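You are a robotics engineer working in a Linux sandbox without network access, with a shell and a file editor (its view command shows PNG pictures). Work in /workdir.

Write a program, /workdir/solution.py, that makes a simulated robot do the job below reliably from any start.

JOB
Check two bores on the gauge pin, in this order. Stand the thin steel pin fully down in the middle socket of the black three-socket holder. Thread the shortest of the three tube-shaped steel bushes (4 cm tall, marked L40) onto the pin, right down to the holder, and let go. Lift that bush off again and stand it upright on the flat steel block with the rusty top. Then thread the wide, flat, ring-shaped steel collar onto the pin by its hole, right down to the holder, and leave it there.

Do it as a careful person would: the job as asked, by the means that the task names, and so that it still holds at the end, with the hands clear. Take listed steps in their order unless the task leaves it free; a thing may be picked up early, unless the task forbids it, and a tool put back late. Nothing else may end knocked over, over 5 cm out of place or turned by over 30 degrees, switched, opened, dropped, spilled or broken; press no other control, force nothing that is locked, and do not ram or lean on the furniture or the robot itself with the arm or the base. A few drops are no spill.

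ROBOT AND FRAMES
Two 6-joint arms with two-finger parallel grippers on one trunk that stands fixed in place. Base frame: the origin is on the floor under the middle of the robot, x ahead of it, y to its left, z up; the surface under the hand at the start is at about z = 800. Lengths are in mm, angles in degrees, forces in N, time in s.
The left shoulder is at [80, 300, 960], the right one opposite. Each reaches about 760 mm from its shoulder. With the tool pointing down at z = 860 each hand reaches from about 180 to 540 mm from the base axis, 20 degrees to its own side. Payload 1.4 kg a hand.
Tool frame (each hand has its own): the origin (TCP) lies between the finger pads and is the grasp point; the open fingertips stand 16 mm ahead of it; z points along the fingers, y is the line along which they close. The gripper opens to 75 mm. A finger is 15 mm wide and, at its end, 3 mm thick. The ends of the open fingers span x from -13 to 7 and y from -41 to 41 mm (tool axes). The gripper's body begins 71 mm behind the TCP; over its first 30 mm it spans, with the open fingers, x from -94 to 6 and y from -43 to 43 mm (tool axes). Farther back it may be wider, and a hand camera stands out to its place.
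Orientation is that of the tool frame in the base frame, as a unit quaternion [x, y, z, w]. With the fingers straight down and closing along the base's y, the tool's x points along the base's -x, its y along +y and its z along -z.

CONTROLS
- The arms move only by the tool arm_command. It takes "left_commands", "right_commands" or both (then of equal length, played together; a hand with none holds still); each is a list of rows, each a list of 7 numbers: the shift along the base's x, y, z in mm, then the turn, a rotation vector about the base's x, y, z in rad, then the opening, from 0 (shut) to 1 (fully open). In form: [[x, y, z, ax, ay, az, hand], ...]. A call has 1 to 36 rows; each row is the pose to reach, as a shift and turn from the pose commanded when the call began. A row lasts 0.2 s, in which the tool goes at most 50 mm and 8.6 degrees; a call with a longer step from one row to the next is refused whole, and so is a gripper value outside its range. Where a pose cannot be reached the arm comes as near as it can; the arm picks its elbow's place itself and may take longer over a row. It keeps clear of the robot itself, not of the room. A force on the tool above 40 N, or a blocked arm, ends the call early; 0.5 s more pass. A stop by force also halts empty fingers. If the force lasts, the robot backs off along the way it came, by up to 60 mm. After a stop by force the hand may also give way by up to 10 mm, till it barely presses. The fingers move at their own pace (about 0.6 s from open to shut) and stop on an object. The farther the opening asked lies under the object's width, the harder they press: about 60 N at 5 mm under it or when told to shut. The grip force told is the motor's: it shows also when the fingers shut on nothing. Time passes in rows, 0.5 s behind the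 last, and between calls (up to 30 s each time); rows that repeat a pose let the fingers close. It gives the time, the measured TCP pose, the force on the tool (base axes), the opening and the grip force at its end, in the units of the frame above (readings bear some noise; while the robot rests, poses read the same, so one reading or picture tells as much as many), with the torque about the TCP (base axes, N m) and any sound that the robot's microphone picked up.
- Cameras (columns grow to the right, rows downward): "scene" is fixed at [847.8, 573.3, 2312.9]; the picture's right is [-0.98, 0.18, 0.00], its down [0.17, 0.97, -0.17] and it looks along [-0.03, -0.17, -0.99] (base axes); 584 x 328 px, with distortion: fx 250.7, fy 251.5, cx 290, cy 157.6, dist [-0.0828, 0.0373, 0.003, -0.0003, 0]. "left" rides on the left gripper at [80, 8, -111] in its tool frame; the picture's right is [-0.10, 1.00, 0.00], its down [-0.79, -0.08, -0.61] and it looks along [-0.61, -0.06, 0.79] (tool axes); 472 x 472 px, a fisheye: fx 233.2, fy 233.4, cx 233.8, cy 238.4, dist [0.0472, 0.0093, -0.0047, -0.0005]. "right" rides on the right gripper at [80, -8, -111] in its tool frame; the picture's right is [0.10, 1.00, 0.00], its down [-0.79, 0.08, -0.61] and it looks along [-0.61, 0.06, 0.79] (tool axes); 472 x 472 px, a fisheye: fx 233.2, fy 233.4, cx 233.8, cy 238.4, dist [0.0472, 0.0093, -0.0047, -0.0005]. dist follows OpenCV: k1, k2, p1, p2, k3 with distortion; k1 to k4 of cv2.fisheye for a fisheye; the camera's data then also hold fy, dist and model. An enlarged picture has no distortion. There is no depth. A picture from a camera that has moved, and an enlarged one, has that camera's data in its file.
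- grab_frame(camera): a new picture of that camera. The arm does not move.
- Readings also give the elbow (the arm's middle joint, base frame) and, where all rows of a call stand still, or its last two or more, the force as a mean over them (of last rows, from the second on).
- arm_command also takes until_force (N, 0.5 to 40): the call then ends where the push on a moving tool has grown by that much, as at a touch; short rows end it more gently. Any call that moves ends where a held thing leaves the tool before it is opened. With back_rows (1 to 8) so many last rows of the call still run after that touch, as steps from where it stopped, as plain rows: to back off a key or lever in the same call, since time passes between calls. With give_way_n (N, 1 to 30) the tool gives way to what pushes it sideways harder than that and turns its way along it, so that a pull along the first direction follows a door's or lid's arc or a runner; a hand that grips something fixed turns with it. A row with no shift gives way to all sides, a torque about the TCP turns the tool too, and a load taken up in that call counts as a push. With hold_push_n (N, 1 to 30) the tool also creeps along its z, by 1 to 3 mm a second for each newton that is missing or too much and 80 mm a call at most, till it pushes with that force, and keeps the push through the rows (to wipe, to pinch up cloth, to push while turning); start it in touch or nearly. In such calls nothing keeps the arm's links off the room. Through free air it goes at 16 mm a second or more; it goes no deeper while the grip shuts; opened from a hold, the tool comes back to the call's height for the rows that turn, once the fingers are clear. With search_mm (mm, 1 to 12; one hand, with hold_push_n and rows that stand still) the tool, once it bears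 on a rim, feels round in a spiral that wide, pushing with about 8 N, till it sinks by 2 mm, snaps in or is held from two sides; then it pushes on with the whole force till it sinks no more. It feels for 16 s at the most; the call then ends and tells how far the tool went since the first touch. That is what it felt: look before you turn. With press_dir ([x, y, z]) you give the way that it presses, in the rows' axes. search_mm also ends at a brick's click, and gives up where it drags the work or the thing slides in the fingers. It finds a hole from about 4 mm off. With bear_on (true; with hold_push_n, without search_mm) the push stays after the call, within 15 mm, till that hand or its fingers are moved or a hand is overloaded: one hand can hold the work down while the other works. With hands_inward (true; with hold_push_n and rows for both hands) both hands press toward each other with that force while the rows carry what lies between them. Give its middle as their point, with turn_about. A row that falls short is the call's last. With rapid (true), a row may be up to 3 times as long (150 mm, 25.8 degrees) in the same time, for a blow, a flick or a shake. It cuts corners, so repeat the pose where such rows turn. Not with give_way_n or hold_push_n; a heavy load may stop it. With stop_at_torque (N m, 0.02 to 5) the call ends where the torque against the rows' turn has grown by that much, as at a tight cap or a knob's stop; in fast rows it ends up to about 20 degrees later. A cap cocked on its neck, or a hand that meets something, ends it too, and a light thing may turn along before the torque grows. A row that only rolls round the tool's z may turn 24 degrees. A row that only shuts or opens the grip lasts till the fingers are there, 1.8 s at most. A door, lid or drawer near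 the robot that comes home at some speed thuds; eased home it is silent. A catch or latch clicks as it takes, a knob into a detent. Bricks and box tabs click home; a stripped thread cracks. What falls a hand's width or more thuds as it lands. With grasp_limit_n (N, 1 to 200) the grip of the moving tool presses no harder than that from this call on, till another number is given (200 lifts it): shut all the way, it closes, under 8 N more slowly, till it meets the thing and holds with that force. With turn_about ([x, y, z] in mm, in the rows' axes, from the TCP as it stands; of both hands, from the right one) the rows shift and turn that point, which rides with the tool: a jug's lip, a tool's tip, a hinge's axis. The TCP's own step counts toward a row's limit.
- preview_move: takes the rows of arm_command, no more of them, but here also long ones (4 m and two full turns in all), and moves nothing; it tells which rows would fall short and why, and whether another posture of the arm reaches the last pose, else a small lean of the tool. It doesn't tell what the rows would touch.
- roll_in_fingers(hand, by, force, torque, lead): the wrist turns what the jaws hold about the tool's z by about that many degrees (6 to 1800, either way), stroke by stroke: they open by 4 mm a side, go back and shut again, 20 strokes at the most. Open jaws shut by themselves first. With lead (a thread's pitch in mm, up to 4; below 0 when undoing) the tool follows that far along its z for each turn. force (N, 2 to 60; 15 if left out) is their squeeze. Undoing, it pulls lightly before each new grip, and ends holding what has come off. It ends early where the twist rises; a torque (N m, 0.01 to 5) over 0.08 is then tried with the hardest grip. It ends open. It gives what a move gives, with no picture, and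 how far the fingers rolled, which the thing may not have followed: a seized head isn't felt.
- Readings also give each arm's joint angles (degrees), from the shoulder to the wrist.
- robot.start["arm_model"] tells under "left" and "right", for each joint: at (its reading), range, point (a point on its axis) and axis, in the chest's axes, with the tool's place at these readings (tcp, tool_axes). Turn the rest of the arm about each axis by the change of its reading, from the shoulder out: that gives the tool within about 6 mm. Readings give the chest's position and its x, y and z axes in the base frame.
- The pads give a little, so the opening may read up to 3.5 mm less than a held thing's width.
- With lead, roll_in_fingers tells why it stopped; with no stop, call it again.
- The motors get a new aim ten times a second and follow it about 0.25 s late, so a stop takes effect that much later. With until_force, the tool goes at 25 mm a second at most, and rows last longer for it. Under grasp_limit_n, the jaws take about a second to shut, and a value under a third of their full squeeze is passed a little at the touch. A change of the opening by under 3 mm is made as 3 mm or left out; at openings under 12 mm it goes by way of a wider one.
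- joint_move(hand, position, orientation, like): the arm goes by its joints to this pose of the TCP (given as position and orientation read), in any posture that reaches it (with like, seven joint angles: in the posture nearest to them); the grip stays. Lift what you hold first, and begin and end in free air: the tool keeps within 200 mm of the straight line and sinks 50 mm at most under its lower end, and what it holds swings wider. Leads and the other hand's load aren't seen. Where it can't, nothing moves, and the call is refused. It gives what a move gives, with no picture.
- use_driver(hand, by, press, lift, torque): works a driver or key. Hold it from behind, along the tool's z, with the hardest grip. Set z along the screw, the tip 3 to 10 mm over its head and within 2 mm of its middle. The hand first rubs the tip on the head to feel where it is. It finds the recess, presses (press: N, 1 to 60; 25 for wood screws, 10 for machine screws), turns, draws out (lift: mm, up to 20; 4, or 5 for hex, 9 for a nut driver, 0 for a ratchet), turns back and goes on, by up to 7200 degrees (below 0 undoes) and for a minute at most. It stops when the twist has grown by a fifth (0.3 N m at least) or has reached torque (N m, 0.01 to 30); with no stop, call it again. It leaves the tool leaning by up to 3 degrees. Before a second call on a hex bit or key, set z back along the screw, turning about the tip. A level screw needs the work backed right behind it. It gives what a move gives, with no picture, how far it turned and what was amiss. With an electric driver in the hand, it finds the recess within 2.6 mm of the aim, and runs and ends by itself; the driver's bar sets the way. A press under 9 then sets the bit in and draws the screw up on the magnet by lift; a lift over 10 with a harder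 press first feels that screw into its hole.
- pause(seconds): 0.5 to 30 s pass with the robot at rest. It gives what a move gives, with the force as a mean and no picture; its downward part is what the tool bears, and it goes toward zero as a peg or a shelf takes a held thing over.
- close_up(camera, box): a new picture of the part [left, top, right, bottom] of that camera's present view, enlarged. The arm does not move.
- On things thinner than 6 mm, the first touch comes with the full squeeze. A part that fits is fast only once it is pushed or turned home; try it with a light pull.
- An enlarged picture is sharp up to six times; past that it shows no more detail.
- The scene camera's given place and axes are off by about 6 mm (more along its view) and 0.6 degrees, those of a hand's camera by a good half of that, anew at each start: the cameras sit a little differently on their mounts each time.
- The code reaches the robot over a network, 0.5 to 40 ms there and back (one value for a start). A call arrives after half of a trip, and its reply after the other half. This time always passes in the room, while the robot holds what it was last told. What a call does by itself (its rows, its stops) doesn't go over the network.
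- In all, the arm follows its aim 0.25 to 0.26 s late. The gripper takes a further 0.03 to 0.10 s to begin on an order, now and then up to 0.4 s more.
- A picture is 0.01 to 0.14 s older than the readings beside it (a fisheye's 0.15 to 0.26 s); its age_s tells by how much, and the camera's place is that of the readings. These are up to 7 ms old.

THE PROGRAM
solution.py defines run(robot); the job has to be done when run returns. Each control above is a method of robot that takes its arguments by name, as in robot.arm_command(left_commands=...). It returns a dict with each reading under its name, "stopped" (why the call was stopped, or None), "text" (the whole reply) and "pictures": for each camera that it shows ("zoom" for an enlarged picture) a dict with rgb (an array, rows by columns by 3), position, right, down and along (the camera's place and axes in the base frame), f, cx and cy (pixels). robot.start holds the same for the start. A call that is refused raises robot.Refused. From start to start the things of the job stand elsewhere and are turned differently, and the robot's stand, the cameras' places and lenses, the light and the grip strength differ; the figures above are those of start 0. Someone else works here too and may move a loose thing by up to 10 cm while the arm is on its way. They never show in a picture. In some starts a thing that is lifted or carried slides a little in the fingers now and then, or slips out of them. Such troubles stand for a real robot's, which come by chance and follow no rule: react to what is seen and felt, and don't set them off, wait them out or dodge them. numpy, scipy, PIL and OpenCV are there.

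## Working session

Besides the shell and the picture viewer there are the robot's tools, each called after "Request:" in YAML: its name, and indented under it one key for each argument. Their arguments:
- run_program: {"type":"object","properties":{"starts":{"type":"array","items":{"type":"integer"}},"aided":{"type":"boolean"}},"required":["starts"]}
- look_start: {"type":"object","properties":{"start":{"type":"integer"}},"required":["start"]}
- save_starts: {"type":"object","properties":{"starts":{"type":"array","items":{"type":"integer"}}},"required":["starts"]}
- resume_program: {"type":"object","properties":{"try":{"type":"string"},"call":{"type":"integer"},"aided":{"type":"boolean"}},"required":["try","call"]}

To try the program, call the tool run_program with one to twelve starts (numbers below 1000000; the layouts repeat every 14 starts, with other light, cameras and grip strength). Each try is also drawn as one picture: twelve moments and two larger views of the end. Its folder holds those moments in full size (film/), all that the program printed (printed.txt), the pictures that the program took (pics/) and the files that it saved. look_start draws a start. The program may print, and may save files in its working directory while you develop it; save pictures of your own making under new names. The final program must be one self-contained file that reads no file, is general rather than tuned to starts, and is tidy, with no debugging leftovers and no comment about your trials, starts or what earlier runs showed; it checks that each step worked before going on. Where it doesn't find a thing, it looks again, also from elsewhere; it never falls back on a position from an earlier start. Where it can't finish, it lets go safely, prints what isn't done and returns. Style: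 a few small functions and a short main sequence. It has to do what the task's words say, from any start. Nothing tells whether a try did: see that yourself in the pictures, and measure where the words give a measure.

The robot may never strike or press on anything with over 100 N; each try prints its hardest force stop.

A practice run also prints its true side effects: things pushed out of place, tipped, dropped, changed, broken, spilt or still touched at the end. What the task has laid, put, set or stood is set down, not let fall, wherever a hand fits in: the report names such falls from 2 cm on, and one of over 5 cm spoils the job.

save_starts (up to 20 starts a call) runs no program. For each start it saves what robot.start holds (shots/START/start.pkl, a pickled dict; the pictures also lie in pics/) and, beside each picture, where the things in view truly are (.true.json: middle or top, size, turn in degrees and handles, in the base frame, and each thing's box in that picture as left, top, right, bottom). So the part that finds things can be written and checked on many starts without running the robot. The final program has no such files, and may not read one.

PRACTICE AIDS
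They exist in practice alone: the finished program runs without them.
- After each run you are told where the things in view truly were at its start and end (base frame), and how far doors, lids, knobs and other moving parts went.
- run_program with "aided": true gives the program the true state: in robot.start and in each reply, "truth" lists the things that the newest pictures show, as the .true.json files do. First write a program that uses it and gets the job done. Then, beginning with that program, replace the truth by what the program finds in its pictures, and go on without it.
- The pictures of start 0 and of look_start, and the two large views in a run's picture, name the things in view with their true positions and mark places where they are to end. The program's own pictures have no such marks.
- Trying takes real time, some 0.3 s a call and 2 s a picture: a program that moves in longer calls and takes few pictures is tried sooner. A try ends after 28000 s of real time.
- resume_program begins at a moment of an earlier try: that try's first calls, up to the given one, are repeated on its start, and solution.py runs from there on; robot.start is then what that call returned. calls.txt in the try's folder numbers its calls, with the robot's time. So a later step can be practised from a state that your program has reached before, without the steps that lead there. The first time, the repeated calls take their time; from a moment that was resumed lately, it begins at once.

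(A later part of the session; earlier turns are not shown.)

Request:
run_program:
  starts: [200,201,202,203,204,205,206,207,208,209,212,213]

```text
start 200: the program ran to its end; ended at 329 s after 239 calls; force stops 0; side effects: none; picture: runs/046_start200/film.png
truly, at the start (base frame, mm): gauge pin middle [390.0, 141.0, 830.0], turned 141.0 degrees; middle pin socket top [358.0, 20.0, 806.0], turned -90.0 degrees; steel bush middle [410.0, -190.0, 820.0], turned 115.0 degrees; front middle pallet nest top [1473.0, 865.0, 820.0], turned -90.0 degrees; flat steel block middle [540.0, 28.0, 817.0], turned 112.0 degrees; steel collar middle [362.0, -95.0, 811.0], turned 103.0 degrees; steel bush middle [543.0, -285.0, 830.0], turned -84.0 degrees; flanged stub middle [543.0, 190.0, 822.0], turned -90.0 degrees; field meter on key middle [527.0, -453.0, 841.0], slid to -0.0 (shut 0.0, open 2.0); steel bush middle [578.0, -205.0, 825.0], turned -92.0 degrees; field meter middle [578.0, -415.0, 821.0], turned -90.0 degrees; wire brush middle [668.0, -300.0, 820.0], turned -88.0 degrees; pin holder middle [358.0, 20.0, 815.0], turned -90.0 degrees; grease tin middle [668.0, -105.0, 817.0], turned -90.0 degrees; tare key middle [631.0, 8.0, 850.0], slid to -0.0 (shut 0.0, open 2.0); demagnetiser switch middle [789.0, -344.0, 836.0], turned to -22.0 degrees (shut -22.0, open 22.0)
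truly, at the end (base frame, mm): gauge pin middle [341.0, 25.0, 836.0], turned 125.0 degrees; middle pin socket top [341.0, 25.0, 806.0], turned -90.0 degrees; steel bush middle [541.0, 30.0, 855.0], turned 138.0 degrees; front middle pallet nest top [1473.0, 865.0, 820.0], turned -90.0 degrees; flat steel block middle [540.0, 28.0, 817.0], turned 112.0 degrees; steel collar middle [341.0, 26.0, 841.0], turned 72.0 degrees; field meter on key middle [527.0, -453.0, 841.0], slid to -0.0 (shut 0.0, open 2.0); steel bush middle [543.0, -285.0, 830.0], turned -84.0 degrees; field meter middle [578.0, -415.0, 821.0], turned -90.0 degrees; flanged stub middle [543.0, 190.0, 822.0], turned -90.0 degrees; pin holder middle [341.0, 25.0, 815.0], turned -90.0 degrees; steel bush middle [578.0, -205.0, 825.0], turned -92.0 degrees; gauge on button middle [531.0, -688.0, 1093.0], slid to -0.0 (shut 0.0, open 4.0); gauge probe middle [565.0, -670.0, 1055.0], slid to 0.0 (shut 0.0, open 105.0)
truly, parts that move: field meter on key slides from 0 (shut) to 2 (open) mm: -0 at the start, -0 to -0 on the way, -0 at the end; tare key slides from 0 (shut) to 2 (open) mm: -0 at the start, -0 to -0 on the way, -0 at the end; demagnetiser switch turns from -22 (shut) to 22 (open) degrees: -22 at the start, -22 to -22 on the way, -22 at the end; gauge probe slides from 0 (shut) to 105 (open) mm: 0 at the start, 0 to 0 on the way, 0 at the end; gauge on button slides from 0 (shut) to 4 (open) mm: -0 at the start, -0 to -0 on the way, -0 at the end
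Done.

start 201: the program ran to its end; ended at 327 s after 245 calls; force stops 0; side effects: none; picture: runs/046_start201/film.png
truly, at the start (base frame, mm): gauge pin middle [471.0, 229.0, 830.0], turned 108.0 degrees; middle pin socket top [380.0, 46.0, 806.0], turned -90.0 degrees; steel bush middle [456.0, -27.0, 820.0], turned 50.0 degrees; front middle pallet nest top [1423.0, 815.0, 820.0], turned -90.0 degrees; flat steel block middle [483.0, 77.0, 817.0], turned -44.0 degrees; steel collar middle [404.0, -105.0, 811.0], turned 5.0 degrees; steel bush middle [565.0, -259.0, 830.0], turned -84.0 degrees; flanged stub middle [565.0, 216.0, 822.0], turned -90.0 degrees; field meter middle [600.0, -389.0, 821.0], turned -90.0 degrees; steel bush middle [600.0, -179.0, 825.0], turned -92.0 degrees; pin holder middle [380.0, 46.0, 815.0], turned -90.0 degrees; wire brush middle [690.0, -274.0, 820.0], turned -88.0 degrees; demagnetiser switch middle [739.0, -394.0, 836.0], turned to -22.0 degrees (shut -22.0, open 22.0); grease tin middle [690.0, -79.0, 817.0], turned -90.0 degrees; tare key middle [653.0, 34.0, 850.0], slid to -0.0 (shut 0.0, open 2.0); parts scale middle [783.0, 106.0, 834.0], turned -90.0 degrees
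truly, at the end (base frame, mm): gauge pin middle [368.0, 56.0, 836.0], turned 79.0 degrees; middle pin socket top [368.0, 56.0, 806.0], turned -90.0 degrees; steel bush middle [485.0, 77.0, 855.0], turned 78.0 degrees; front middle pallet nest top [1423.0, 815.0, 820.0], turned -90.0 degrees; flat steel block middle [483.0, 77.0, 817.0], turned -44.0 degrees; steel collar middle [367.0, 55.0, 841.0], turned 56.0 degrees; steel bush middle [565.0, -259.0, 830.0], turned -84.0 degrees; pin holder middle [368.0, 56.0, 815.0], turned -90.0 degrees; field meter middle [600.0, -389.0, 821.0], turned -90.0 degrees; flanged stub middle [565.0, 216.0, 822.0], turned -90.0 degrees; gauge zero button middle [481.0, -702.0, 1093.0], slid to -0.0 (shut 0.0, open 4.0); gauge probe middle [515.0, -720.0, 1055.0], slid to 0.0 (shut 0.0, open 105.0); gauge on button middle [481.0, -738.0, 1093.0], slid to -0.0 (shut 0.0, open 4.0)
truly, parts that move: demagnetiser switch turns from -22 (shut) to 22 (open) degrees: -22 at the start, -22 to -22 on the way, -22 at the end; tare key slides from 0 (shut) to 2 (open) mm: -0 at the start, -0 to -0 on the way, -0 at the end; gauge probe slides from 0 (shut) to 105 (open) mm: 0 at the start, 0 to 0 on the way, 0 at the end; field meter on key slides from 0 (shut) to 2 (open) mm: -0 at the start, -0 to -0 on the way, -0 at the end; gauge zero button slides from 0 (shut) to 4 (open) mm: -0 at the start, -0 to -0 on the way, -0 at the end; gauge on button slides from 0 (shut) to 4 (open) mm: -0 at the start, -0 to -0 on the way, -0 at the end
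Done.

start 202: the program ran to its end; ended at 332 s after 248 calls; force stops 0; side effects: none; picture: runs/046_start202/film.png
truly, at the start (base frame, mm): gauge pin middle [555.0, 208.0, 830.0], turned -8.0 degrees; middle pin socket top [430.0, 85.0, 806.0], turned -90.0 degrees; steel bush middle [597.0, -36.0, 820.0], turned 66.0 degrees; front middle pallet nest top [1473.0, 815.0, 820.0], turned -90.0 degrees; flat steel block middle [522.0, 128.0, 817.0], turned -23.0 degrees; steel collar middle [462.0, -99.0, 811.0], turned 79.0 degrees; field meter on key middle [599.0, -388.0, 841.0], slid to -0.0 (shut 0.0, open 2.0); pin holder middle [430.0, 85.0, 815.0], turned -90.0 degrees; steel bush middle [615.0, -220.0, 830.0], turned -84.0 degrees; flanged stub middle [615.0, 255.0, 822.0], turned -90.0 degrees; field meter middle [650.0, -350.0, 821.0], turned -90.0 degrees; steel bush middle [650.0, -140.0, 825.0], turned -92.0 degrees; wire brush middle [740.0, -235.0, 820.0], turned -88.0 degrees; tare key middle [703.0, 73.0, 850.0], slid to -0.0 (shut 0.0, open 2.0); demagnetiser switch middle [789.0, -394.0, 836.0], turned to -22.0 degrees (shut -22.0, open 22.0); grease tin middle [740.0, -40.0, 817.0], turned -90.0 degrees
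truly, at the end (base frame, mm): gauge pin middle [420.0, 91.0, 836.0], turned -27.0 degrees; middle pin socket top [420.0, 90.0, 806.0], turned -91.0 degrees; steel bush middle [525.0, 127.0, 855.0], turned 78.0 degrees; front middle pallet nest top [1473.0, 815.0, 820.0], turned -90.0 degrees; flat steel block middle [522.0, 128.0, 817.0], turned -23.0 degrees; steel collar middle [421.0, 91.0, 841.0], turned 128.0 degrees; field meter on key middle [599.0, -388.0, 841.0], slid to -0.0 (shut 0.0, open 2.0); pin holder middle [420.0, 90.0, 815.0], turned -91.0 degrees; flanged stub middle [615.0, 255.0, 822.0], turned -90.0 degrees; steel bush middle [615.0, -220.0, 830.0], turned -84.0 degrees; field meter middle [650.0, -350.0, 821.0], turned -90.0 degrees; gauge zero button middle [531.0, -702.0, 1093.0], slid to -0.0 (shut 0.0, open 4.0)
truly, parts that move: field meter on key slides from 0 (shut) to 2 (open) mm: -0 at the start, -0 to -0 on the way, -0 at the end; tare key slides from 0 (shut) to 2 (open) mm: -0 at the start, -0 to -0 on the way, -0 at the end; demagnetiser switch turns from -22 (shut) to 22 (open) degrees: -22 at the start, -22 to -22 on the way, -22 at the end; gauge zero button slides from 0 (shut) to 4 (open) mm: -0 at the start, -0 to -0 on the way, -0 at the end
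Done.

start 203: the program ran to its end; ended at 334 s after 240 calls; force stops 0; side effects: none; picture: runs/046_start203/film.png
truly, at the start (base frame, mm): gauge pin middle [555.0, 142.0, 830.0], turned 12.0 degrees; middle pin socket top [430.0, 45.0, 806.0], turned -90.0 degrees; steel bush middle [584.0, -115.0, 820.0], turned -169.0 degrees; front middle pallet nest top [1473.0, 865.0, 820.0], turned -90.0 degrees; flat steel block middle [562.0, -17.0, 817.0], turned 91.0 degrees; steel collar middle [403.0, -188.0, 811.0], turned 89.0 degrees; steel bush middle [615.0, -260.0, 830.0], turned -84.0 degrees; field meter on key middle [599.0, -428.0, 841.0], slid to -0.0 (shut 0.0, open 2.0); flanged stub middle [615.0, 215.0, 822.0], turned -90.0 degrees; pin holder middle [430.0, 45.0, 815.0], turned -90.0 degrees; field meter middle [650.0, -390.0, 821.0], turned -90.0 degrees; steel bush middle [650.0, -180.0, 825.0], turned -92.0 degrees; wire brush middle [740.0, -275.0, 820.0], turned -88.0 degrees; demagnetiser switch middle [789.0, -344.0, 836.0], turned to -22.0 degrees (shut -22.0, open 22.0); tare key middle [703.0, 33.0, 850.0], slid to -0.0 (shut 0.0, open 2.0); grease tin middle [740.0, -80.0, 817.0], turned -90.0 degrees
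truly, at the end (base frame, mm): gauge pin middle [425.0, 44.0, 836.0], turned -14.0 degrees; middle pin socket top [425.0, 44.0, 806.0], turned -90.0 degrees; steel bush middle [562.0, -17.0, 855.0], turned 172.0 degrees; front middle pallet nest top [1473.0, 865.0, 820.0], turned -90.0 degrees; flat steel block middle [562.0, -17.0, 817.0], turned 91.0 degrees; steel collar middle [425.0, 43.0, 841.0], turned 153.0 degrees; field meter on key middle [599.0, -428.0, 841.0], slid to -0.0 (shut 0.0, open 2.0); steel bush middle [615.0, -260.0, 830.0], turned -84.0 degrees; pin holder middle [425.0, 44.0, 815.0], turned -90.0 degrees; gauge on button middle [531.0, -688.0, 1093.0], slid to -0.0 (shut 0.0, open 4.0); field meter middle [650.0, -390.0, 821.0], turned -90.0 degrees; flanged stub middle [615.0, 215.0, 822.0], turned -90.0 degrees
truly, parts that move: field meter on key slides from 0 (shut) to 2 (open) mm: -0 at the start, -0 to -0 on the way, -0 at the end; demagnetiser switch turns from -22 (shut) to 22 (open) degrees: -22 at the start, -22 to -22 on the way, -22 at the end; tare key slides from 0 (shut) to 2 (open) mm: -0 at the start, -0 to -0 on the way, -0 at the end; gauge on button slides from 0 (shut) to 4 (open) mm: -0 at the start, -0 to -0 on the way, -0 at the end
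Done.

start 204: the program ran to its end; ended at 434 s after 341 calls; force stops 0; side effects: pin holder was pushed out of place; picture: runs/046_start204/film.png
truly, at the start (base frame, mm): gauge pin middle [557.0, 298.0, 830.0], turned 126.0 degrees; middle pin socket top [480.0, 122.0, 806.0], turned -90.0 degrees; steel bush middle [551.0, 18.0, 820.0], turned -105.0 degrees; front middle pallet nest top [1523.0, 865.0, 820.0], turned -90.0 degrees; flat steel block middle [621.0, 142.0, 817.0], turned -100.0 degrees; steel collar middle [444.0, -54.0, 811.0], turned 82.0 degrees; steel bush middle [665.0, -183.0, 830.0], turned -84.0 degrees; field meter middle [700.0, -313.0, 821.0], turned -90.0 degrees; steel bush middle [700.0, -103.0, 825.0], turned -92.0 degrees; wire brush middle [790.0, -198.0, 820.0], turned -88.0 degrees; pin holder middle [480.0, 122.0, 815.0], turned -90.0 degrees; demagnetiser switch middle [839.0, -344.0, 836.0], turned to -22.0 degrees (shut -22.0, open 22.0); height gauge middle [640.0, -670.0, 1047.0], turned -90.0 degrees
truly, at the end (base frame, mm): gauge pin middle [416.0, 156.0, 836.0], turned 103.0 degrees; middle pin socket top [416.0, 156.0, 806.0], turned -92.0 degrees; steel bush middle [623.0, 141.0, 855.0], turned -51.0 degrees; front middle pallet nest top [1523.0, 865.0, 820.0], turned -90.0 degrees; flat steel block middle [621.0, 142.0, 817.0], turned -100.0 degrees; steel collar middle [418.0, 159.0, 841.0], turned 121.0 degrees; pin holder middle [416.0, 156.0, 815.0], turned -92.0 degrees
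truly, parts that move: demagnetiser switch turns from -22 (shut) to 22 (open) degrees: -22 at the start, -22 to -22 on the way, -22 at the end; field meter on key slides from 0 (shut) to 2 (open) mm: -0 at the start, -0 to -0 on the way, -0 at the end; tare key slides from 0 (shut) to 2 (open) mm: -0 at the start, -0 to -0 on the way, -0 at the end
Trouble: the pin doesn't catch in the socket
Trouble: the holder is not where it seemed to be
Trouble: the pin doesn't catch in the socket
Done.

start 205: the program ran to its end; ended at 374 s after 279 calls; force stops 0; side effects: none; picture: runs/046_start205/film.png
truly, at the start (base frame, mm): gauge pin middle [453.0, 156.0, 830.0], turned -3.0 degrees; middle pin socket top [419.0, 70.0, 806.0], turned -90.0 degrees; steel bush middle [516.0, -88.0, 820.0], turned 50.0 degrees; front middle pallet nest top [1523.0, 915.0, 820.0], turned -90.0 degrees; flat steel block middle [569.0, 71.0, 817.0], turned 85.0 degrees; steel collar middle [429.0, -204.0, 811.0], turned -91.0 degrees; field meter on key middle [588.0, -403.0, 841.0], slid to -0.0 (shut 0.0, open 2.0); steel bush middle [604.0, -235.0, 830.0], turned -84.0 degrees; flanged stub middle [604.0, 240.0, 822.0], turned -90.0 degrees; pin holder middle [419.0, 70.0, 815.0], turned -90.0 degrees; field meter middle [639.0, -365.0, 821.0], turned -90.0 degrees; steel bush middle [639.0, -155.0, 825.0], turned -92.0 degrees; wire brush middle [729.0, -250.0, 820.0], turned -88.0 degrees; tare key middle [692.0, 58.0, 850.0], slid to -0.0 (shut 0.0, open 2.0); height gauge middle [640.0, -620.0, 1047.0], turned -90.0 degrees; grease tin middle [729.0, -55.0, 817.0], turned -90.0 degrees
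truly, at the end (base frame, mm): gauge pin middle [403.0, 78.0, 836.0], turned -44.0 degrees; middle pin socket top [404.0, 78.0, 806.0], turned -90.0 degrees; steel bush middle [570.0, 70.0, 855.0], turned 83.0 degrees; front middle pallet nest top [1523.0, 915.0, 820.0], turned -90.0 degrees; flat steel block middle [569.0, 71.0, 817.0], turned 85.0 degrees; steel collar middle [404.0, 76.0, 841.0], turned -27.0 degrees; field meter on key middle [588.0, -403.0, 841.0], slid to -0.0 (shut 0.0, open 2.0); pin holder middle [404.0, 78.0, 815.0], turned -90.0 degrees; steel bush middle [604.0, -235.0, 830.0], turned -84.0 degrees; flanged stub middle [604.0, 240.0, 822.0], turned -90.0 degrees; field meter middle [639.0, -365.0, 821.0], turned -90.0 degrees
truly, parts that move: field meter on key slides from 0 (shut) to 2 (open) mm: -0 at the start, -0 to -0 on the way, -0 at the end; tare key slides from 0 (shut) to 2 (open) mm: -0 at the start, -0 to -0 on the way, -0 at the end; demagnetiser switch turns from -22 (shut) to 22 (open) degrees: -22 at the start, -22 to -22 on the way, -22 at the end
Trouble: lost sight of the bush L40
Done.

start 206: the program ran to its end; ended at 339 s after 249 calls; force stops 0; side effects: none; picture: runs/046_start206/film.png
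truly, at the start (base frame, mm): gauge pin middle [487.0, 126.0, 830.0], turned 157.0 degrees; middle pin socket top [379.0, 20.0, 806.0], turned -90.0 degrees; steel bush middle [439.0, -8.0, 820.0], turned -91.0 degrees; front middle pallet nest top [1473.0, 865.0, 820.0], turned -90.0 degrees; flat steel block middle [542.0, -79.0, 817.0], turned -135.0 degrees; steel collar middle [402.0, -191.0, 811.0], turned 159.0 degrees; steel bush middle [564.0, -285.0, 830.0], turned -84.0 degrees; flanged stub middle [564.0, 190.0, 822.0], turned -90.0 degrees; steel bush middle [599.0, -205.0, 825.0], turned -92.0 degrees; field meter middle [599.0, -415.0, 821.0], turned -90.0 degrees; pin holder middle [379.0, 20.0, 815.0], turned -90.0 degrees; wire brush middle [689.0, -300.0, 820.0], turned -88.0 degrees; grease tin middle [689.0, -105.0, 817.0], turned -90.0 degrees; tare key middle [652.0, 8.0, 850.0], slid to -0.0 (shut 0.0, open 2.0); demagnetiser switch middle [789.0, -344.0, 836.0], turned to -22.0 degrees (shut -22.0, open 22.0); height gauge middle [590.0, -670.0, 1047.0], turned -90.0 degrees
truly, at the end (base frame, mm): gauge pin middle [367.0, 28.0, 836.0], turned 138.0 degrees; middle pin socket top [367.0, 28.0, 806.0], turned -89.0 degrees; steel bush middle [545.0, -81.0, 855.0], turned -84.0 degrees; front middle pallet nest top [1473.0, 865.0, 820.0], turned -90.0 degrees; flat steel block middle [542.0, -79.0, 817.0], turned -135.0 degrees; steel collar middle [368.0, 29.0, 841.0], turned -132.0 degrees; steel bush middle [564.0, -285.0, 830.0], turned -84.0 degrees; field meter middle [599.0, -415.0, 821.0], turned -90.0 degrees; flanged stub middle [564.0, 190.0, 822.0], turned -90.0 degrees; pin holder middle [367.0, 28.0, 815.0], turned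 -89.0 degrees; steel bush middle [599.0, -205.0, 825.0], turned -92.0 degrees
truly, parts that move: tare key slides from 0 (shut) to 2 (open) mm: -0 at the start, -0 to -0 on the way, -0 at the end; demagnetiser switch turns from -22 (shut) to 22 (open) degrees: -22 at the start, -22 to -22 on the way, -22 at the end; field meter on key slides from 0 (shut) to 2 (open) mm: -0 at the start, -0 to -0 on the way, -0 at the end
Done.

start 207: the program ran to its end; ended at 325 s after 238 calls; force stops 0; side effects: none; picture: runs/046_start207/film.png
truly, at the start (base frame, mm): gauge pin middle [448.0, 149.0, 830.0], turned -108.0 degrees; middle pin socket top [430.0, -34.0, 806.0], turned -90.0 degrees; steel bush middle [489.0, -189.0, 820.0], turned -4.0 degrees; front middle pallet nest top [1473.0, 865.0, 820.0], turned -90.0 degrees; flat steel block middle [543.0, -38.0, 817.0], turned 44.0 degrees; steel collar middle [376.0, -192.0, 811.0], turned -73.0 degrees; steel bush middle [615.0, -339.0, 830.0], turned -84.0 degrees; steel bush middle [650.0, -259.0, 825.0], turned -92.0 degrees; flanged stub middle [615.0, 136.0, 822.0], turned -90.0 degrees; pin holder middle [430.0, -34.0, 815.0], turned -90.0 degrees; field meter middle [650.0, -469.0, 821.0], turned -90.0 degrees; wire brush middle [740.0, -354.0, 820.0], turned -88.0 degrees; grease tin middle [740.0, -159.0, 817.0], turned -90.0 degrees; demagnetiser switch middle [789.0, -344.0, 836.0], turned to -22.0 degrees (shut -22.0, open 22.0); tare key middle [703.0, -46.0, 850.0], slid to -0.0 (shut 0.0, open 2.0); height gauge middle [590.0, -670.0, 1047.0], turned -90.0 degrees
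truly, at the end (base frame, mm): gauge pin middle [413.0, -29.0, 836.0], turned -124.0 degrees; middle pin socket top [413.0, -29.0, 806.0], turned -90.0 degrees; steel bush middle [544.0, -39.0, 855.0], turned 11.0 degrees; front middle pallet nest top [1473.0, 865.0, 820.0], turned -90.0 degrees; flat steel block middle [543.0, -38.0, 817.0], turned 44.0 degrees; steel collar middle [414.0, -30.0, 841.0], turned -26.0 degrees; steel bush middle [615.0, -339.0, 830.0], turned -84.0 degrees; gauge on button middle [531.0, -688.0, 1093.0], slid to -0.0 (shut 0.0, open 4.0); gauge probe middle [565.0, -670.0, 1055.0], slid to 0.0 (shut 0.0, open 105.0); pin holder middle [413.0, -29.0, 815.0], turned -90.0 degrees
truly, parts that move: demagnetiser switch turns from -22 (shut) to 22 (open) degrees: -22 at the start, -22 to -22 on the way, -22 at the end; tare key slides from 0 (shut) to 2 (open) mm: -0 at the start, -0 to -0 on the way, -0 at the end; gauge probe slides from 0 (shut) to 105 (open) mm: 0 at the start, 0 to 0 on the way, 0 at the end; field meter on key slides from 0 (shut) to 2 (open) mm: -0 at the start, -0 to -0 on the way, -0 at the end; gauge on button slides from 0 (shut) to 4 (open) mm: -0 at the start, -0 to -0 on the way, -0 at the end
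Done.

start 208: the program ran to its end; ended at 329 s after 243 calls; force stops 0; side effects: none; picture: runs/046_start208/film.png
truly, at the start (base frame, mm): gauge pin middle [489.0, 211.0, 830.0], turned 60.0 degrees; middle pin socket top [426.0, 70.0, 806.0], turned -90.0 degrees; steel bush middle [522.0, -75.0, 820.0], turned 162.0 degrees; front middle pallet nest top [1523.0, 915.0, 820.0], turned -90.0 degrees; flat steel block middle [528.0, 111.0, 817.0], turned -104.0 degrees; steel collar middle [404.0, -151.0, 811.0], turned -111.0 degrees; steel bush middle [611.0, -235.0, 830.0], turned -84.0 degrees; flanged stub middle [611.0, 240.0, 822.0], turned -90.0 degrees; pin holder middle [426.0, 70.0, 815.0], turned -90.0 degrees; field meter middle [646.0, -365.0, 821.0], turned -90.0 degrees; steel bush middle [646.0, -155.0, 825.0], turned -92.0 degrees; wire brush middle [736.0, -250.0, 820.0], turned -88.0 degrees; tare key middle [699.0, 58.0, 850.0], slid to -0.0 (shut 0.0, open 2.0); height gauge middle [640.0, -620.0, 1047.0], turned -90.0 degrees; grease tin middle [736.0, -55.0, 817.0], turned -90.0 degrees; gauge probe middle [615.0, -620.0, 1055.0], slid to 0.0 (shut 0.0, open 105.0)
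truly, at the end (base frame, mm): gauge pin middle [409.0, 81.0, 836.0], turned 49.0 degrees; middle pin socket top [409.0, 81.0, 806.0], turned -88.0 degrees; steel bush middle [527.0, 110.0, 855.0], turned -165.0 degrees; front middle pallet nest top [1523.0, 915.0, 820.0], turned -90.0 degrees; flat steel block middle [528.0, 111.0, 817.0], turned -104.0 degrees; steel collar middle [409.0, 82.0, 841.0], turned -56.0 degrees; pin holder middle [409.0, 81.0, 815.0], turned -88.0 degrees; steel bush middle [611.0, -235.0, 830.0], turned -84.0 degrees; field meter middle [646.0, -365.0, 821.0], turned -90.0 degrees; flanged stub middle [611.0, 240.0, 822.0], turned -90.0 degrees
truly, parts that move: tare key slides from 0 (shut) to 2 (open) mm: -0 at the start, -0 to -0 on the way, -0 at the end; gauge probe slides from 0 (shut) to 105 (open) mm: 0 at the start, 0 to 0 on the way, 0 at the end; demagnetiser switch turns from -22 (shut) to 22 (open) degrees: -22 at the start, -22 to -22 on the way, -22 at the end; field meter on key slides from 0 (shut) to 2 (open) mm: -0 at the start, -0 to -0 on the way, -0 at the end
Done.

start 209: the program ran to its end; ended at 320 s after 232 calls; force stops 0; side effects: none; picture: runs/046_start209/film.png
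truly, at the start (base frame, mm): gauge pin middle [495.0, 127.0, 830.0], turned -130.0 degrees; middle pin socket top [430.0, 73.0, 806.0], turned -90.0 degrees; steel bush middle [497.0, -87.0, 820.0], turned -17.0 degrees; front middle pallet nest top [1473.0, 865.0, 820.0], turned -90.0 degrees; flat steel block middle [607.0, -7.0, 817.0], turned 132.0 degrees; steel collar middle [469.0, -168.0, 811.0], turned -24.0 degrees; field meter on key middle [599.0, -400.0, 841.0], slid to -0.0 (shut 0.0, open 2.0); flanged stub middle [615.0, 243.0, 822.0], turned -90.0 degrees; steel bush middle [615.0, -232.0, 830.0], turned -84.0 degrees; pin holder middle [430.0, 73.0, 815.0], turned -90.0 degrees; field meter middle [650.0, -362.0, 821.0], turned -90.0 degrees; steel bush middle [650.0, -152.0, 825.0], turned -92.0 degrees; wire brush middle [740.0, -247.0, 820.0], turned -88.0 degrees; tare key middle [703.0, 61.0, 850.0], slid to -0.0 (shut 0.0, open 2.0); demagnetiser switch middle [789.0, -344.0, 836.0], turned to -22.0 degrees (shut -22.0, open 22.0); height gauge middle [590.0, -670.0, 1047.0], turned -90.0 degrees
truly, at the end (base frame, mm): gauge pin middle [416.0, 76.0, 836.0], turned -131.0 degrees; middle pin socket top [416.0, 76.0, 806.0], turned -88.0 degrees; steel bush middle [610.0, -8.0, 855.0], turned -16.0 degrees; front middle pallet nest top [1473.0, 865.0, 820.0], turned -90.0 degrees; flat steel block middle [607.0, -7.0, 817.0], turned 132.0 degrees; steel collar middle [416.0, 75.0, 841.0], turned 34.0 degrees; field meter on key middle [599.0, -400.0, 841.0], slid to -0.0 (shut 0.0, open 2.0); pin holder middle [416.0, 76.0, 815.0], turned -88.0 degrees; flanged stub middle [615.0, 243.0, 822.0], turned -90.0 degrees; steel bush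 middle [615.0, -232.0, 830.0], turned -84.0 degrees; gauge on button middle [531.0, -688.0, 1093.0], slid to -0.0 (shut 0.0, open 4.0); field meter middle [650.0, -362.0, 821.0], turned -90.0 degrees
truly, parts that move: field meter on key slides from 0 (shut) to 2 (open) mm: -0 at the start, -0 to -0 on the way, -0 at the end; tare key slides from 0 (shut) to 2 (open) mm: -0 at the start, -0 to -0 on the way, -0 at the end; demagnetiser switch turns from -22 (shut) to 22 (open) degrees: -22 at the start, -22 to -22 on the way, -22 at the end; gauge on button slides from 0 (shut) to 4 (open) mm: -0 at the start, -0 to -0 on the way, -0 at the end
Done.

start 212: the program ran to its end; ended at 331 s after 245 calls; force stops 0; side effects: none; picture: runs/046_start212/film.png
truly, at the start (base frame, mm): gauge pin middle [447.0, 123.0, 830.0], turned -3.0 degrees; middle pin socket top [380.0, 11.0, 806.0], turned -90.0 degrees; steel bush middle [545.0, -68.0, 820.0], turned -77.0 degrees; front middle pallet nest top [1423.0, 815.0, 820.0], turned -90.0 degrees; flat steel block middle [485.0, 27.0, 817.0], turned -74.0 degrees; steel collar middle [395.0, -267.0, 811.0], turned -177.0 degrees; steel bush middle [565.0, -294.0, 830.0], turned -84.0 degrees; flanged stub middle [565.0, 181.0, 822.0], turned -90.0 degrees; steel bush middle [600.0, -214.0, 825.0], turned -92.0 degrees; field meter middle [600.0, -424.0, 821.0], turned -90.0 degrees; pin holder middle [380.0, 11.0, 815.0], turned -90.0 degrees; wire brush middle [690.0, -309.0, 820.0], turned -88.0 degrees; grease tin middle [690.0, -114.0, 817.0], turned -90.0 degrees; demagnetiser switch middle [739.0, -394.0, 836.0], turned to -22.0 degrees (shut -22.0, open 22.0); tare key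 middle [653.0, -1.0, 850.0], slid to -0.0 (shut 0.0, open 2.0)
truly, at the end (base frame, mm): gauge pin middle [370.0, 20.0, 836.0], turned -19.0 degrees; middle pin socket top [370.0, 20.0, 806.0], turned -89.0 degrees; steel bush middle [485.0, 27.0, 855.0], turned -47.0 degrees; front middle pallet nest top [1423.0, 815.0, 820.0], turned -90.0 degrees; flat steel block middle [485.0, 27.0, 817.0], turned -74.0 degrees; steel collar middle [371.0, 21.0, 841.0], turned -97.0 degrees; field meter on key middle [549.0, -462.0, 841.0], slid to -0.0 (shut 0.0, open 2.0); steel bush middle [565.0, -294.0, 830.0], turned -84.0 degrees; field meter middle [600.0, -424.0, 821.0], turned -90.0 degrees; gauge zero button middle [481.0, -702.0, 1093.0], slid to -0.0 (shut 0.0, open 4.0); steel bush middle [600.0, -214.0, 825.0], turned -92.0 degrees; flanged stub middle [565.0, 181.0, 822.0], turned -90.0 degrees; pin holder middle [370.0, 20.0, 815.0], turned -89.0 degrees; gauge probe middle [515.0, -720.0, 1055.0], slid to 0.0 (shut 0.0, open 105.0); gauge on button middle [481.0, -738.0, 1093.0], slid to -0.0 (shut 0.0, open 4.0)
truly, parts that move: demagnetiser switch turns from -22 (shut) to 22 (open) degrees: -22 at the start, -22 to -22 on the way, -22 at the end; tare key slides from 0 (shut) to 2 (open) mm: -0 at the start, -0 to -0 on the way, -0 at the end; gauge probe slides from 0 (shut) to 105 (open) mm: 0 at the start, 0 to 0 on the way, 0 at the end; field meter on key slides from 0 (shut) to 2 (open) mm: -0 at the start, -0 to -0 on the way, -0 at the end; gauge zero button slides from 0 (shut) to 4 (open) mm: -0 at the start, -0 to -0 on the way, -0 at the end; gauge on button slides from 0 (shut) to 4 (open) mm: -0 at the start, -0 to -0 on the way, -0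 at the end
Done.

start 213: the program ran to its end; ended at 327 s after 248 calls; force stops 0; side effects: none; picture: runs/046_start213/film.png
truly, at the start (base frame, mm): gauge pin middle [572.0, 290.0, 830.0], turned -88.0 degrees; middle pin socket top [480.0, 133.0, 806.0], turned -90.0 degrees; steel bush middle [645.0, -31.0, 820.0], turned -84.0 degrees; front middle pallet nest top [1523.0, 865.0, 820.0], turned -90.0 degrees; flat steel block middle [559.0, 157.0, 817.0], turned 73.0 degrees; steel collar middle [488.0, -17.0, 811.0], turned -76.0 degrees; field meter on key middle [649.0, -340.0, 841.0], slid to -0.0 (shut 0.0, open 2.0); steel bush middle [665.0, -172.0, 830.0], turned -84.0 degrees; field meter middle [700.0, -302.0, 821.0], turned -90.0 degrees; steel bush middle [700.0, -92.0, 825.0], turned -92.0 degrees; wire brush middle [790.0, -187.0, 820.0], turned -88.0 degrees; pin holder middle [480.0, 133.0, 815.0], turned -90.0 degrees; demagnetiser switch middle [839.0, -344.0, 836.0], turned to -22.0 degrees (shut -22.0, open 22.0)
truly, at the end (base frame, mm): gauge pin middle [469.0, 137.0, 836.0], turned -108.0 degrees; middle pin socket top [470.0, 137.0, 806.0], turned -88.0 degrees; steel bush middle [559.0, 157.0, 855.0], turned -58.0 degrees; front middle pallet nest top [1523.0, 865.0, 820.0], turned -90.0 degrees; flat steel block middle [559.0, 157.0, 817.0], turned 73.0 degrees; steel collar middle [470.0, 136.0, 841.0], turned -61.0 degrees; pin holder middle [470.0, 137.0, 815.0], turned -88.0 degrees; field meter on key middle [649.0, -340.0, 841.0], slid to -0.0 (shut 0.0, open 2.0)
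truly, parts that move: field meter on key slides from 0 (shut) to 2 (open) mm: -0 at the start, -0 to -0 on the way, -0 at the end; demagnetiser switch turns from -22 (shut) to 22 (open) degrees: -22 at the start, -22 to -22 on the way, -22 at the end; tare key slides from 0 (shut) to 2 (open) mm: -0 at the start, -0 to -0 on the way, -0 at the end
Done.
```

```bash
cd /workdir && ls && ls runs 2>/dev/null | tail -15; ls -d */046* 2>/dev/null | head -20; cat tmp/brief.sh; cat tmp/show.py; cat tmp/t66.py
```

```text
__pycache__
build.py
dev.py
ed.py
lib.py
notes.txt
pics
runs
shots
solution.py
src
start0
tmp
vis.py
044_start76
044_start79
045_start115
046_start200
046_start201
046_start202
046_start203
046_start204
046_start205
046_start206
046_start207
046_start208
046_start209
046_start212
046_start213
runs/046_start200
runs/046_start201
runs/046_start202
runs/046_start203
runs/046_start204
runs/046_start205
runs/046_start206
runs/046_start207
runs/046_start208
runs/046_start209
runs/046_start212
runs/046_start213
#!/bin/bash
# brief notes of a run between two call numbers
awk -v a=${2:-0} -v b=${3:-9999} '{n=substr($1,2)+0; if(n>=a&&n<=b) print}' runs/$1*/notes.txt | grep -v -E "\] (fallen|lower|dip|sink|total|rise|aside)" | sed -E "s/'(holder|block|collar|bush L40)': \[[-0-9., ]*\],? ?//g; s/\"stub's flange\": \[[-0-9., ]*\],? ?//; s/\} \[\[.*/}/; s/ +/ /g; s/; the commanded.*//" | cut -c1-120
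import sys,glob,os; sys.path.insert(0,'/workdir')
from lib import *
d=sorted(glob.glob(f'runs/{sys.argv[1]}*'))[-1]
fs=sorted(glob.glob(d+'/v*.jpg'))
if sys.argv[2:]: fs=[f for f in fs if os.path.basename(f)[1:4].lstrip('0') in sys.argv[2:]]
ims=[cv2.imread(f)[:,:,::-1] for f in fs]; ims=[i for i in ims if i.shape[1]<600 or len(ims)<3]
sheet(ims,min(4,len(ims)),'tmp/a.png',0.75)
import pickle,glob,numpy as np,re,os,sys
from scipy.spatial.transform import Rotation as R
np.set_printoptions(precision=0,suppress=True)
d=glob.glob('/workdir/runs/'+sys.argv[1])[0]; lo,hi=int(sys.argv[2]),int(sys.argv[3])
notes={}
for l in open(d+'/notes.txt'):
    m=re.match(r'\[(\d+) \d+s\] (\S+)',l)
    if m: notes.setdefault(int(m[1]),[]).append(m[2])
log=pickle.load(open(d+'/log.pkl','rb')); aim={s:np.array(log[0][2][s+'_position']) for s in ('left','right')}
rot={s:R.from_quat(log[0][2][s+'_orientation']) for s in aim}
for i,(name,a,r) in enumerate(log):
    for s in aim:
        if name=='arm_command' and s+'_commands' in a:
            aim[s]=aim[s]+a[s+'_commands'][-1][:3]; rot[s]=R.from_rotvec(a[s+'_commands'][-1][3:6])*rot[s]
            if r['stopped']: aim[s]=np.array(r[s+'_position']); rot[s]=R.from_quat(r[s+'_orientation'])
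            sl=aim[s]-r[s+'_position']; tw=np.degrees((rot[s]*R.from_quat(r[s+'_orientation']).inv()).as_rotvec())
            if lo<=i<=hi: print(i,s[0],np.array(r[s+'_position']),'cmd',np.array(a[s+'_commands'][-1][:3]),'sl',sl,tw,'F',np.array(r[s+'_force']),*notes.get(i,[])[-1:],*notes.get(i+1,[])[-1:])
```

```bash
cd /workdir && cat src/d_steps.py
```

```text
# ---------------------------------------------------------------- handling

def approach(bench, arm, shape, grip):
    """Bring the open fingers round a thing; returns the thing's pose for this grip."""
    arm.gap = gap_for(shape, grip)
    arm.travel(bench.best_pose(arm, shape, bench.where(shape), grip)[1])
    bench.spot(arm, bench.landmark(shape))
    where = bench.where(shape)
    _, goal = bench.best_pose(arm, shape, where, grip)
    arm.gap = gap_for(shape, grip, cramped=bench.room(shape, [goal], arm.gap).min() < 2)
    top = middle(shape, where)[2] + (shape.radius if lies(where) else shape.height / 2)
    arm.reach(moved(goal, UP * (top + 28 - goal[2, 3])))
    bench.look(arm, shape)
    for good in (2.5, 3, 4, 5):
        arm.reach(goal)
        bench.look(arm, shape)
        miss = norm(arm.pose[:3, 3] - goal[:3, 3])
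        note("grasp error", arm.pose[:3, 3] - goal[:3, 3])
        if miss < good:
            return goal @ grip
        if miss > 15:
            break
    if not arm.failures:
        bench.forget(shape)  # one such failure casts no doubt on the find
    arm.failures += 1
    raise Trouble(f"the fingers don't get round the {shape.name}")


def tip_back(bench, shape):
    """Push a leaning tube's raised face with the shut fingertips till it drops back on its foot."""
    where = bench.where(shape)
    toward = turn(UP * yaw_of(where, 2))[:, 0]
    start = upright(*(middle(shape, where) + 32 * toward)[:2], z=TABLE + 45)
    tips = [inv(pose(0, tool_axes(0, pitch)) @ pose(-16 * UP)) for pitch in (15, 30, 45)]
    _, goal, arm = min(((*bench.best_pose(arm, shape, start, tip), arm)
                        for arm, tip in product(bench.arms, tips)), key=lambda option: option[0])
    note("tip", arm.side, goal[:3, 3], goal[:3, 2], toward)
    arm.gap = 0
    arm.travel(goal)
    bench.spot(arm, bench.landmark(shape))
    arm.reach(goal)
    arm.follow(moved(goal, -55 * toward), step=3)
    lift(arm)
    bench.misses.append((shape, bench.places.pop(shape)))


def labelled_half(arm, where):
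    """Look round the bush for its label: 0 if it is on the lower half, 1 on the upper, else None."""
    centre, pitches = middle(BUSH, where), np.arange(0, 51, 10)
    heading = np.degrees(arm.heading(centre))
    for roll in (0, 1.8, -1.8):
        goals = np.array([arm.aloft(pose(centre, tool_axes(heading, pitch)) @ upright(0, 0, roll, -100))
                          for pitch in pitches])
        cost = arm.strain(goals) + pitches / 10
        if cost.min() < 25:
            arm.travel(goals[cost.argmin()])
            view = arm.view([(BUSH, where)], 50)
            quality, seen = view.find(BUSH, where, (7, 3), 55, 160)
            ink = view.ink(BUSH, seen)
            note("round", arm.side, roll, pitches[cost.argmin()], cost.min(), quality, np.array(ink) * 100, view=view, fits=[(BUSH, seen)], diff=(where, seen))
            if quality > 0.5 and abs(middle(BUSH, seen) - centre)[2] < 25 and max(ink) > 2 * min(ink):
                return np.argmax(ink)
    return None


def possible_poses(bench, shape):
    """A thing's pose, or two if it lies and its ends can't be told apart.

    A bush that has been in the fingers may have turned over; its label belongs on its lower half.
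    """
    where = bench.where(shape)
    if shape in bench.seats or (lies(where) and where is bench.refuge):
        return [where]
    poses = [where, reverse(shape, where)]
    if shape is BUSH and shape in bench.vacant:
        for arm in sorted(bench.arms, key=lambda arm: -arm.sign * where[1, 3]):
            half = labelled_half(arm, where)
            arm.park()
            if half is not None:
                return [poses[half]]
    return poses if lies(where) else [where]


def pick(bench, shape, target):
    """Take a thing with the arm and grip that suit its target; returns the arm."""
    loose, poses = shape not in bench.seats, possible_poses(bench, shape)
    if not stands(poses[0]):
        bench.places[shape], target = bench.rescue(shape, poses)
        bench.refuge = target
    expected = bench.where(shape)
    cost, arm, grip = bench.plan(shape, expected, target)
    note("plan", shape.name, arm.side, cost, "pitch", pitch_of(grip), target[:3, 3].round(), lies(target))
    try:
        if cost > 100:
            raise Trouble(f"no hand gets at the {shape.name}")
        where = approach(bench, arm, shape, grip)
        if shape is BUSH and loose and stands(where) and is_longer(arm, where):
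            raise Trouble("this bush is one of the longer two")
        grasp(arm, shape, where)
    except Trouble:
        if shape in bench.places:
            bench.misses.append((shape, expected))
        raise
    finally:
        bench.forget(shape)
    if loose:
        bench.vacant.setdefault(shape, upright(*where[:2, 3]))
    if loose and stands(where):
        bench.refuge = upright(*where[:2, 3])
    if shape is BUSH:
        bench.misses += [(BUSH, at) for _, at in bench.others] * 4
    lift(arm, threaded=not loose)
    return arm


def grasp(arm, shape, where):
    arm.held, arm.grip = shape, inv(arm.pose) @ where
    arm.jaws(0)
    note("width", arm.read("gripper_width"))
    if not arm.holds():
        raise Trouble(f"missed the {shape.name}")


def lift(arm, threaded=False):
    """Rise clear of the things; short steps keep a threaded bore off the pin."""
    start = arm.pose
    for rise in (4, 9, 15, 22, 30, 38) if threaded else ():
        arm.follow(moved(start, UP * rise), step=5)
        note("rise", arm.pose[:3, 3] - start[:3, 3])
    arm.follow(arm.aloft(arm.pose), step=10)


def is_longer(arm, where):
    """Whether the bush between the open fingers looks more like one of the longer two."""
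    things = [(bush, moved(where, UP * (BUSH.height - bush.height))) for bush in BUSHES]
    view = arm.view(things, 5)
    qualities = [view.fit(bush, at, (1, 1))[0] for bush, at in things]
    note("lengths", np.array(qualities), view=view, fits=things[:1])
    return max(qualities) > qualities[0] + 0.01


def check_grip(arm):
    """Find the held thing in the fingers, where it may have slid."""
    view = arm.view([(arm.held, arm.load)], 20)
    quality, seen = view.find(arm.held, arm.load, (4, 6), 18)
    note("grip", quality, view=view, fits=[(arm.held, seen)], diff=(arm.load, seen))
    if quality < FOUND:
        raise Trouble(f"can't see the {arm.held.name} in the fingers")
    arm.grip = inv(arm.pose) @ stood(arm.held, seen, arm.load)


def lower(bench, arm, base, foot, entry, room):
    """Lower the held thing's foot to a point in short steps, steering by sight.

    It passes the height of entry only within room mm of the middle.
    """
    for _ in range(30):
        bench.look(arm, base)
        height, aside, push = arm.load[2, 3], apart(arm.load, pose(foot)), arm.read("force")[2]
        note("lower", arm.load[:3, 3] - foot, np.degrees(arm.load[:2, 2]), arm.read("force"))
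        if height - foot[2] < (5 if push > 6 else 2) and aside < room + 3:
            return
        if push > 12:
            break
        if height < entry - 2:
            goal = max(height - 12, foot[2] - 1)
        elif aside < room:
            goal = max(height - 10, min(entry + 2, height - 4), foot[2] - 1)
        else:
            goal = min(height, max(height - 10, (height + entry + 4) / 2))
        grip = leaned(arm.held, arm.grip, pose(foot))
        arm.follow(pose([*foot[:2], goal], righted(arm.pose @ grip)[:3, :3]) @ inv(grip), step=5)
    raise Trouble(f"the {arm.held.name} doesn't go down on the {base.name}")


def dip(bench, arm, mouth, inward):
    """Slide the leaning pin's low edge along the socket's mouth till it catches."""
    offset = arm.offset  # it changes as far as the holder is dragged along
    for _ in range(14):
        miss = mouth - arm.load[:3, 3]
        short, height = miss @ inward, -miss[2]
        note("dip", np.array([short, miss @ arm.pose[:3, 1], height]), arm.read("force"))
        note("drag", arm.offset - offset)
        if height < -0.5 and short < 1 - height / 2:
            return
        if short < -0.8 or norm(arm.offset - offset) > 12:
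            break
        ahead = min(2, 4 - short) if height < 1.5 else -short
        shift = miss * [1, 1, 0] + ahead * inward - UP * (height + 1 if height > 1.2 else 0.7)
        arm.follow(moved(arm.pose, shift), step=2)
        bench.look(arm, HOLDER, load=False)
    raise Trouble("the pin doesn't catch in the socket")


def sink(bench, arm, mouth, floor):
    """Right the dipped pin about the socket's mouth and let it down."""
    for drop in (2, 3, 4, 5, 6, 6, 5, 4, 3):
        left = arm.load[2, 3] - floor
        if left < 1 or arm.load[2, 3] > mouth[2] + 1:
            break
        righting = turn_between(arm.load, righted(arm.load))
        righting /= max(1, norm(righting) / np.radians(4))
        shares = np.linspace(0, 1, int(norm(righting) / 0.025) + 2)[1:]
        arm.follow(*(moved(swung(arm.pose, mouth, righting * share), -UP * min(drop, left + 1) * share)
                     for share in shares), step=2)
        bench.look(arm, HOLDER, load=False)
        note("sink", arm.load[:3, 3] - mouth, np.degrees(arm.load[:2, 2]), arm.read("force"))
    if arm.load[2, 3] > mouth[2] - 10:
        raise Trouble("the pin doesn't go down its socket")


def let_go(arm):
    gap, arm.held = gap_for(arm.held, arm.grip), None
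    arm.jaws(gap)
    lift(arm)


def put(bench, arm, base, height):
    shape = arm.held
    check_grip(arm)
    above = moved(bench.where(base), UP * height)
    arm.travel(bench.best_pose(arm, shape, above, leaned(shape, arm.grip, above))[1])
    bench.spot(arm, base)
    check_grip(arm)
    seat = bench.where(base)[:3, 3] + UP * height
    if shape is PIN:
        mouth, inward = seat + UP * (base.height - height), np.cross(UP, arm.pose[:3, 1])
        lower(bench, arm, base, mouth - 4.5 * inward + 0.7 * UP, mouth[2], 2.5)
        dip(bench, arm, mouth, inward)
        sink(bench, arm, mouth, seat[2])
    elif base is HOLDER:
        lower(bench, arm, base, seat, bench.where(PIN)[2, 3] + PIN.height, (shape.bore - PIN.radius) / 2)
    else:
        lower(bench, arm, base, seat, seat[2], 4)
    arm.follow(moved(arm.pose, UP * max(-5, seat[2] - 2 - arm.load[2, 3])), step=2)
    bench.seats[shape] = base, height
    let_go(arm)
    check_seat(bench, arm, shape)


def check_seat(bench, arm, shape):
    """See that a thing stands fully down where it was put."""
    base, height = bench.seats[shape]
    shown = Tube(shape.name, shape.tone, shape.radius, shape.bore, shape.height + height - base.height)
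    for _ in range(3):
        view = arm.view([(base, bench.where(base)), (shape, bench.where(shape))], 20)
        top = view.find(base, bench.where(base), (6, 3), 20)[1] @ pose(UP * base.height)
        quality, seen = view.find(shown, top, (3, 0.5), 15)
        note("seat", shape.name, quality, view=view, fits=[(shown, seen)], diff=(top, seen))
        x, y, z = (inv(top) @ seen)[:3, 3]
        if quality > 0.5 and abs(z) < 5 and np.hypot(x, y) < max(0, shape.bore - PIN.radius) + 5:
            return
        arm.follow(moved(arm.pose, 15 * UP))
        arm.rest()
    if quality > 0.5 and z > 0:
        bench.seats[shape] = base, height + z
    raise Trouble(f"the {shape.name} doesn't stand right on the {base.name}")


def recover(arm):
    """Get clear of the things after trouble, keeping hold of what is still in the fingers."""
    arm.offset, arm.lean = np.zeros(3), np.eye(3)
    arm.rest()
    if arm.held and not arm.holds():
        let_go(arm)
    else:
        lift(arm)


def set_aside(bench, arm):
    """Leave the held thing on a free spot of the table, lowering it by feel."""
    shape, spot = arm.held, bench.refuge
    for look in (not by_ends(arm.grip), False):
        _, goal = bench.best_pose(arm, shape, spot, leaned(shape, arm.grip, spot))
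        arm.travel(goal)
        if look:
            check_grip(arm)
    arm.reach(moved(goal, 24 * UP))
    for _ in range(12):
        arm.follow(pose([*goal[:2, 3], arm.pose[2, 3] - 4], goal[:3, :3]), step=2)
        note("aside", arm.pose[:3, 3] - goal[:3, 3], np.degrees(arm.load[:2, 2]), arm.read("force"))
        if arm.read("force")[2] > 3.5:
            break
    bench.places[shape] = spot
    let_go(arm)


# ------------------------------------------------------------------ the job

def transfer(bench, shape, base, height):
    """Take a thing and stand it so high over a base's foot; a poor grip is changed on the table."""
    arm = next((arm for arm in bench.arms if arm.held), None)
    if not arm or base not in bench.places:
        bench.survey(shape, base)
    if not arm and leans(bench.where(shape)):
        tip_back(bench, shape)
        raise Trouble(f"the {shape.name} was leaning")
    for _ in range(6):
        arm = arm or pick(bench, shape, moved(bench.where(base), UP * height))
        if -15 < pitch_of(arm.grip) < 62:
            return put(bench, arm, base, height)
        set_aside(bench, arm)
        arm.park()
        arm = None
    raise Trouble(f"no good grip on the {shape.name}")


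def begin(bench):
    for arm in bench.arms:
        arm.park()
        arm.calibrate()


def finish(bench):
    for arm in bench.arms:
        recover(arm)
        if arm.held:
            set_aside(bench, arm)
        arm.park()


def persist(bench, action, *arguments):
    """Try an action a few times, clearing up after trouble; tells whether it worked."""
    bench.before = None
    for arm in bench.arms:
        arm.failures = 0
    for attempt in range(10):
        try:
            for arm in bench.arms if attempt else ():
                recover(arm)
            action(bench, *arguments)
            return True
        except (Trouble, bench.robot.Refused) as trouble:
            print(f"Trouble: {trouble}")
            note("TROUBLE", trouble)
    return False


STEPS = [("stand the pin in the middle socket", PIN, HOLDER, 6),
         ("thread the L40 bush onto the pin", BUSH, HOLDER, HOLDER.height),
         ("stand that bush on the block", BUSH, BLOCK, BLOCK.height),
         ("thread the collar onto the pin", COLLAR, HOLDER, HOLDER.height)]


def run(robot):
    bench, steps = Bench(robot), list(STEPS)
    persist(bench, begin)
    while steps and persist(bench, transfer, *steps[0][1:]):
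        steps.pop(0)
    persist(bench, finish)
    print("Not done: " + "; ".join(step[0] for step in steps) if steps else "Done.")
```

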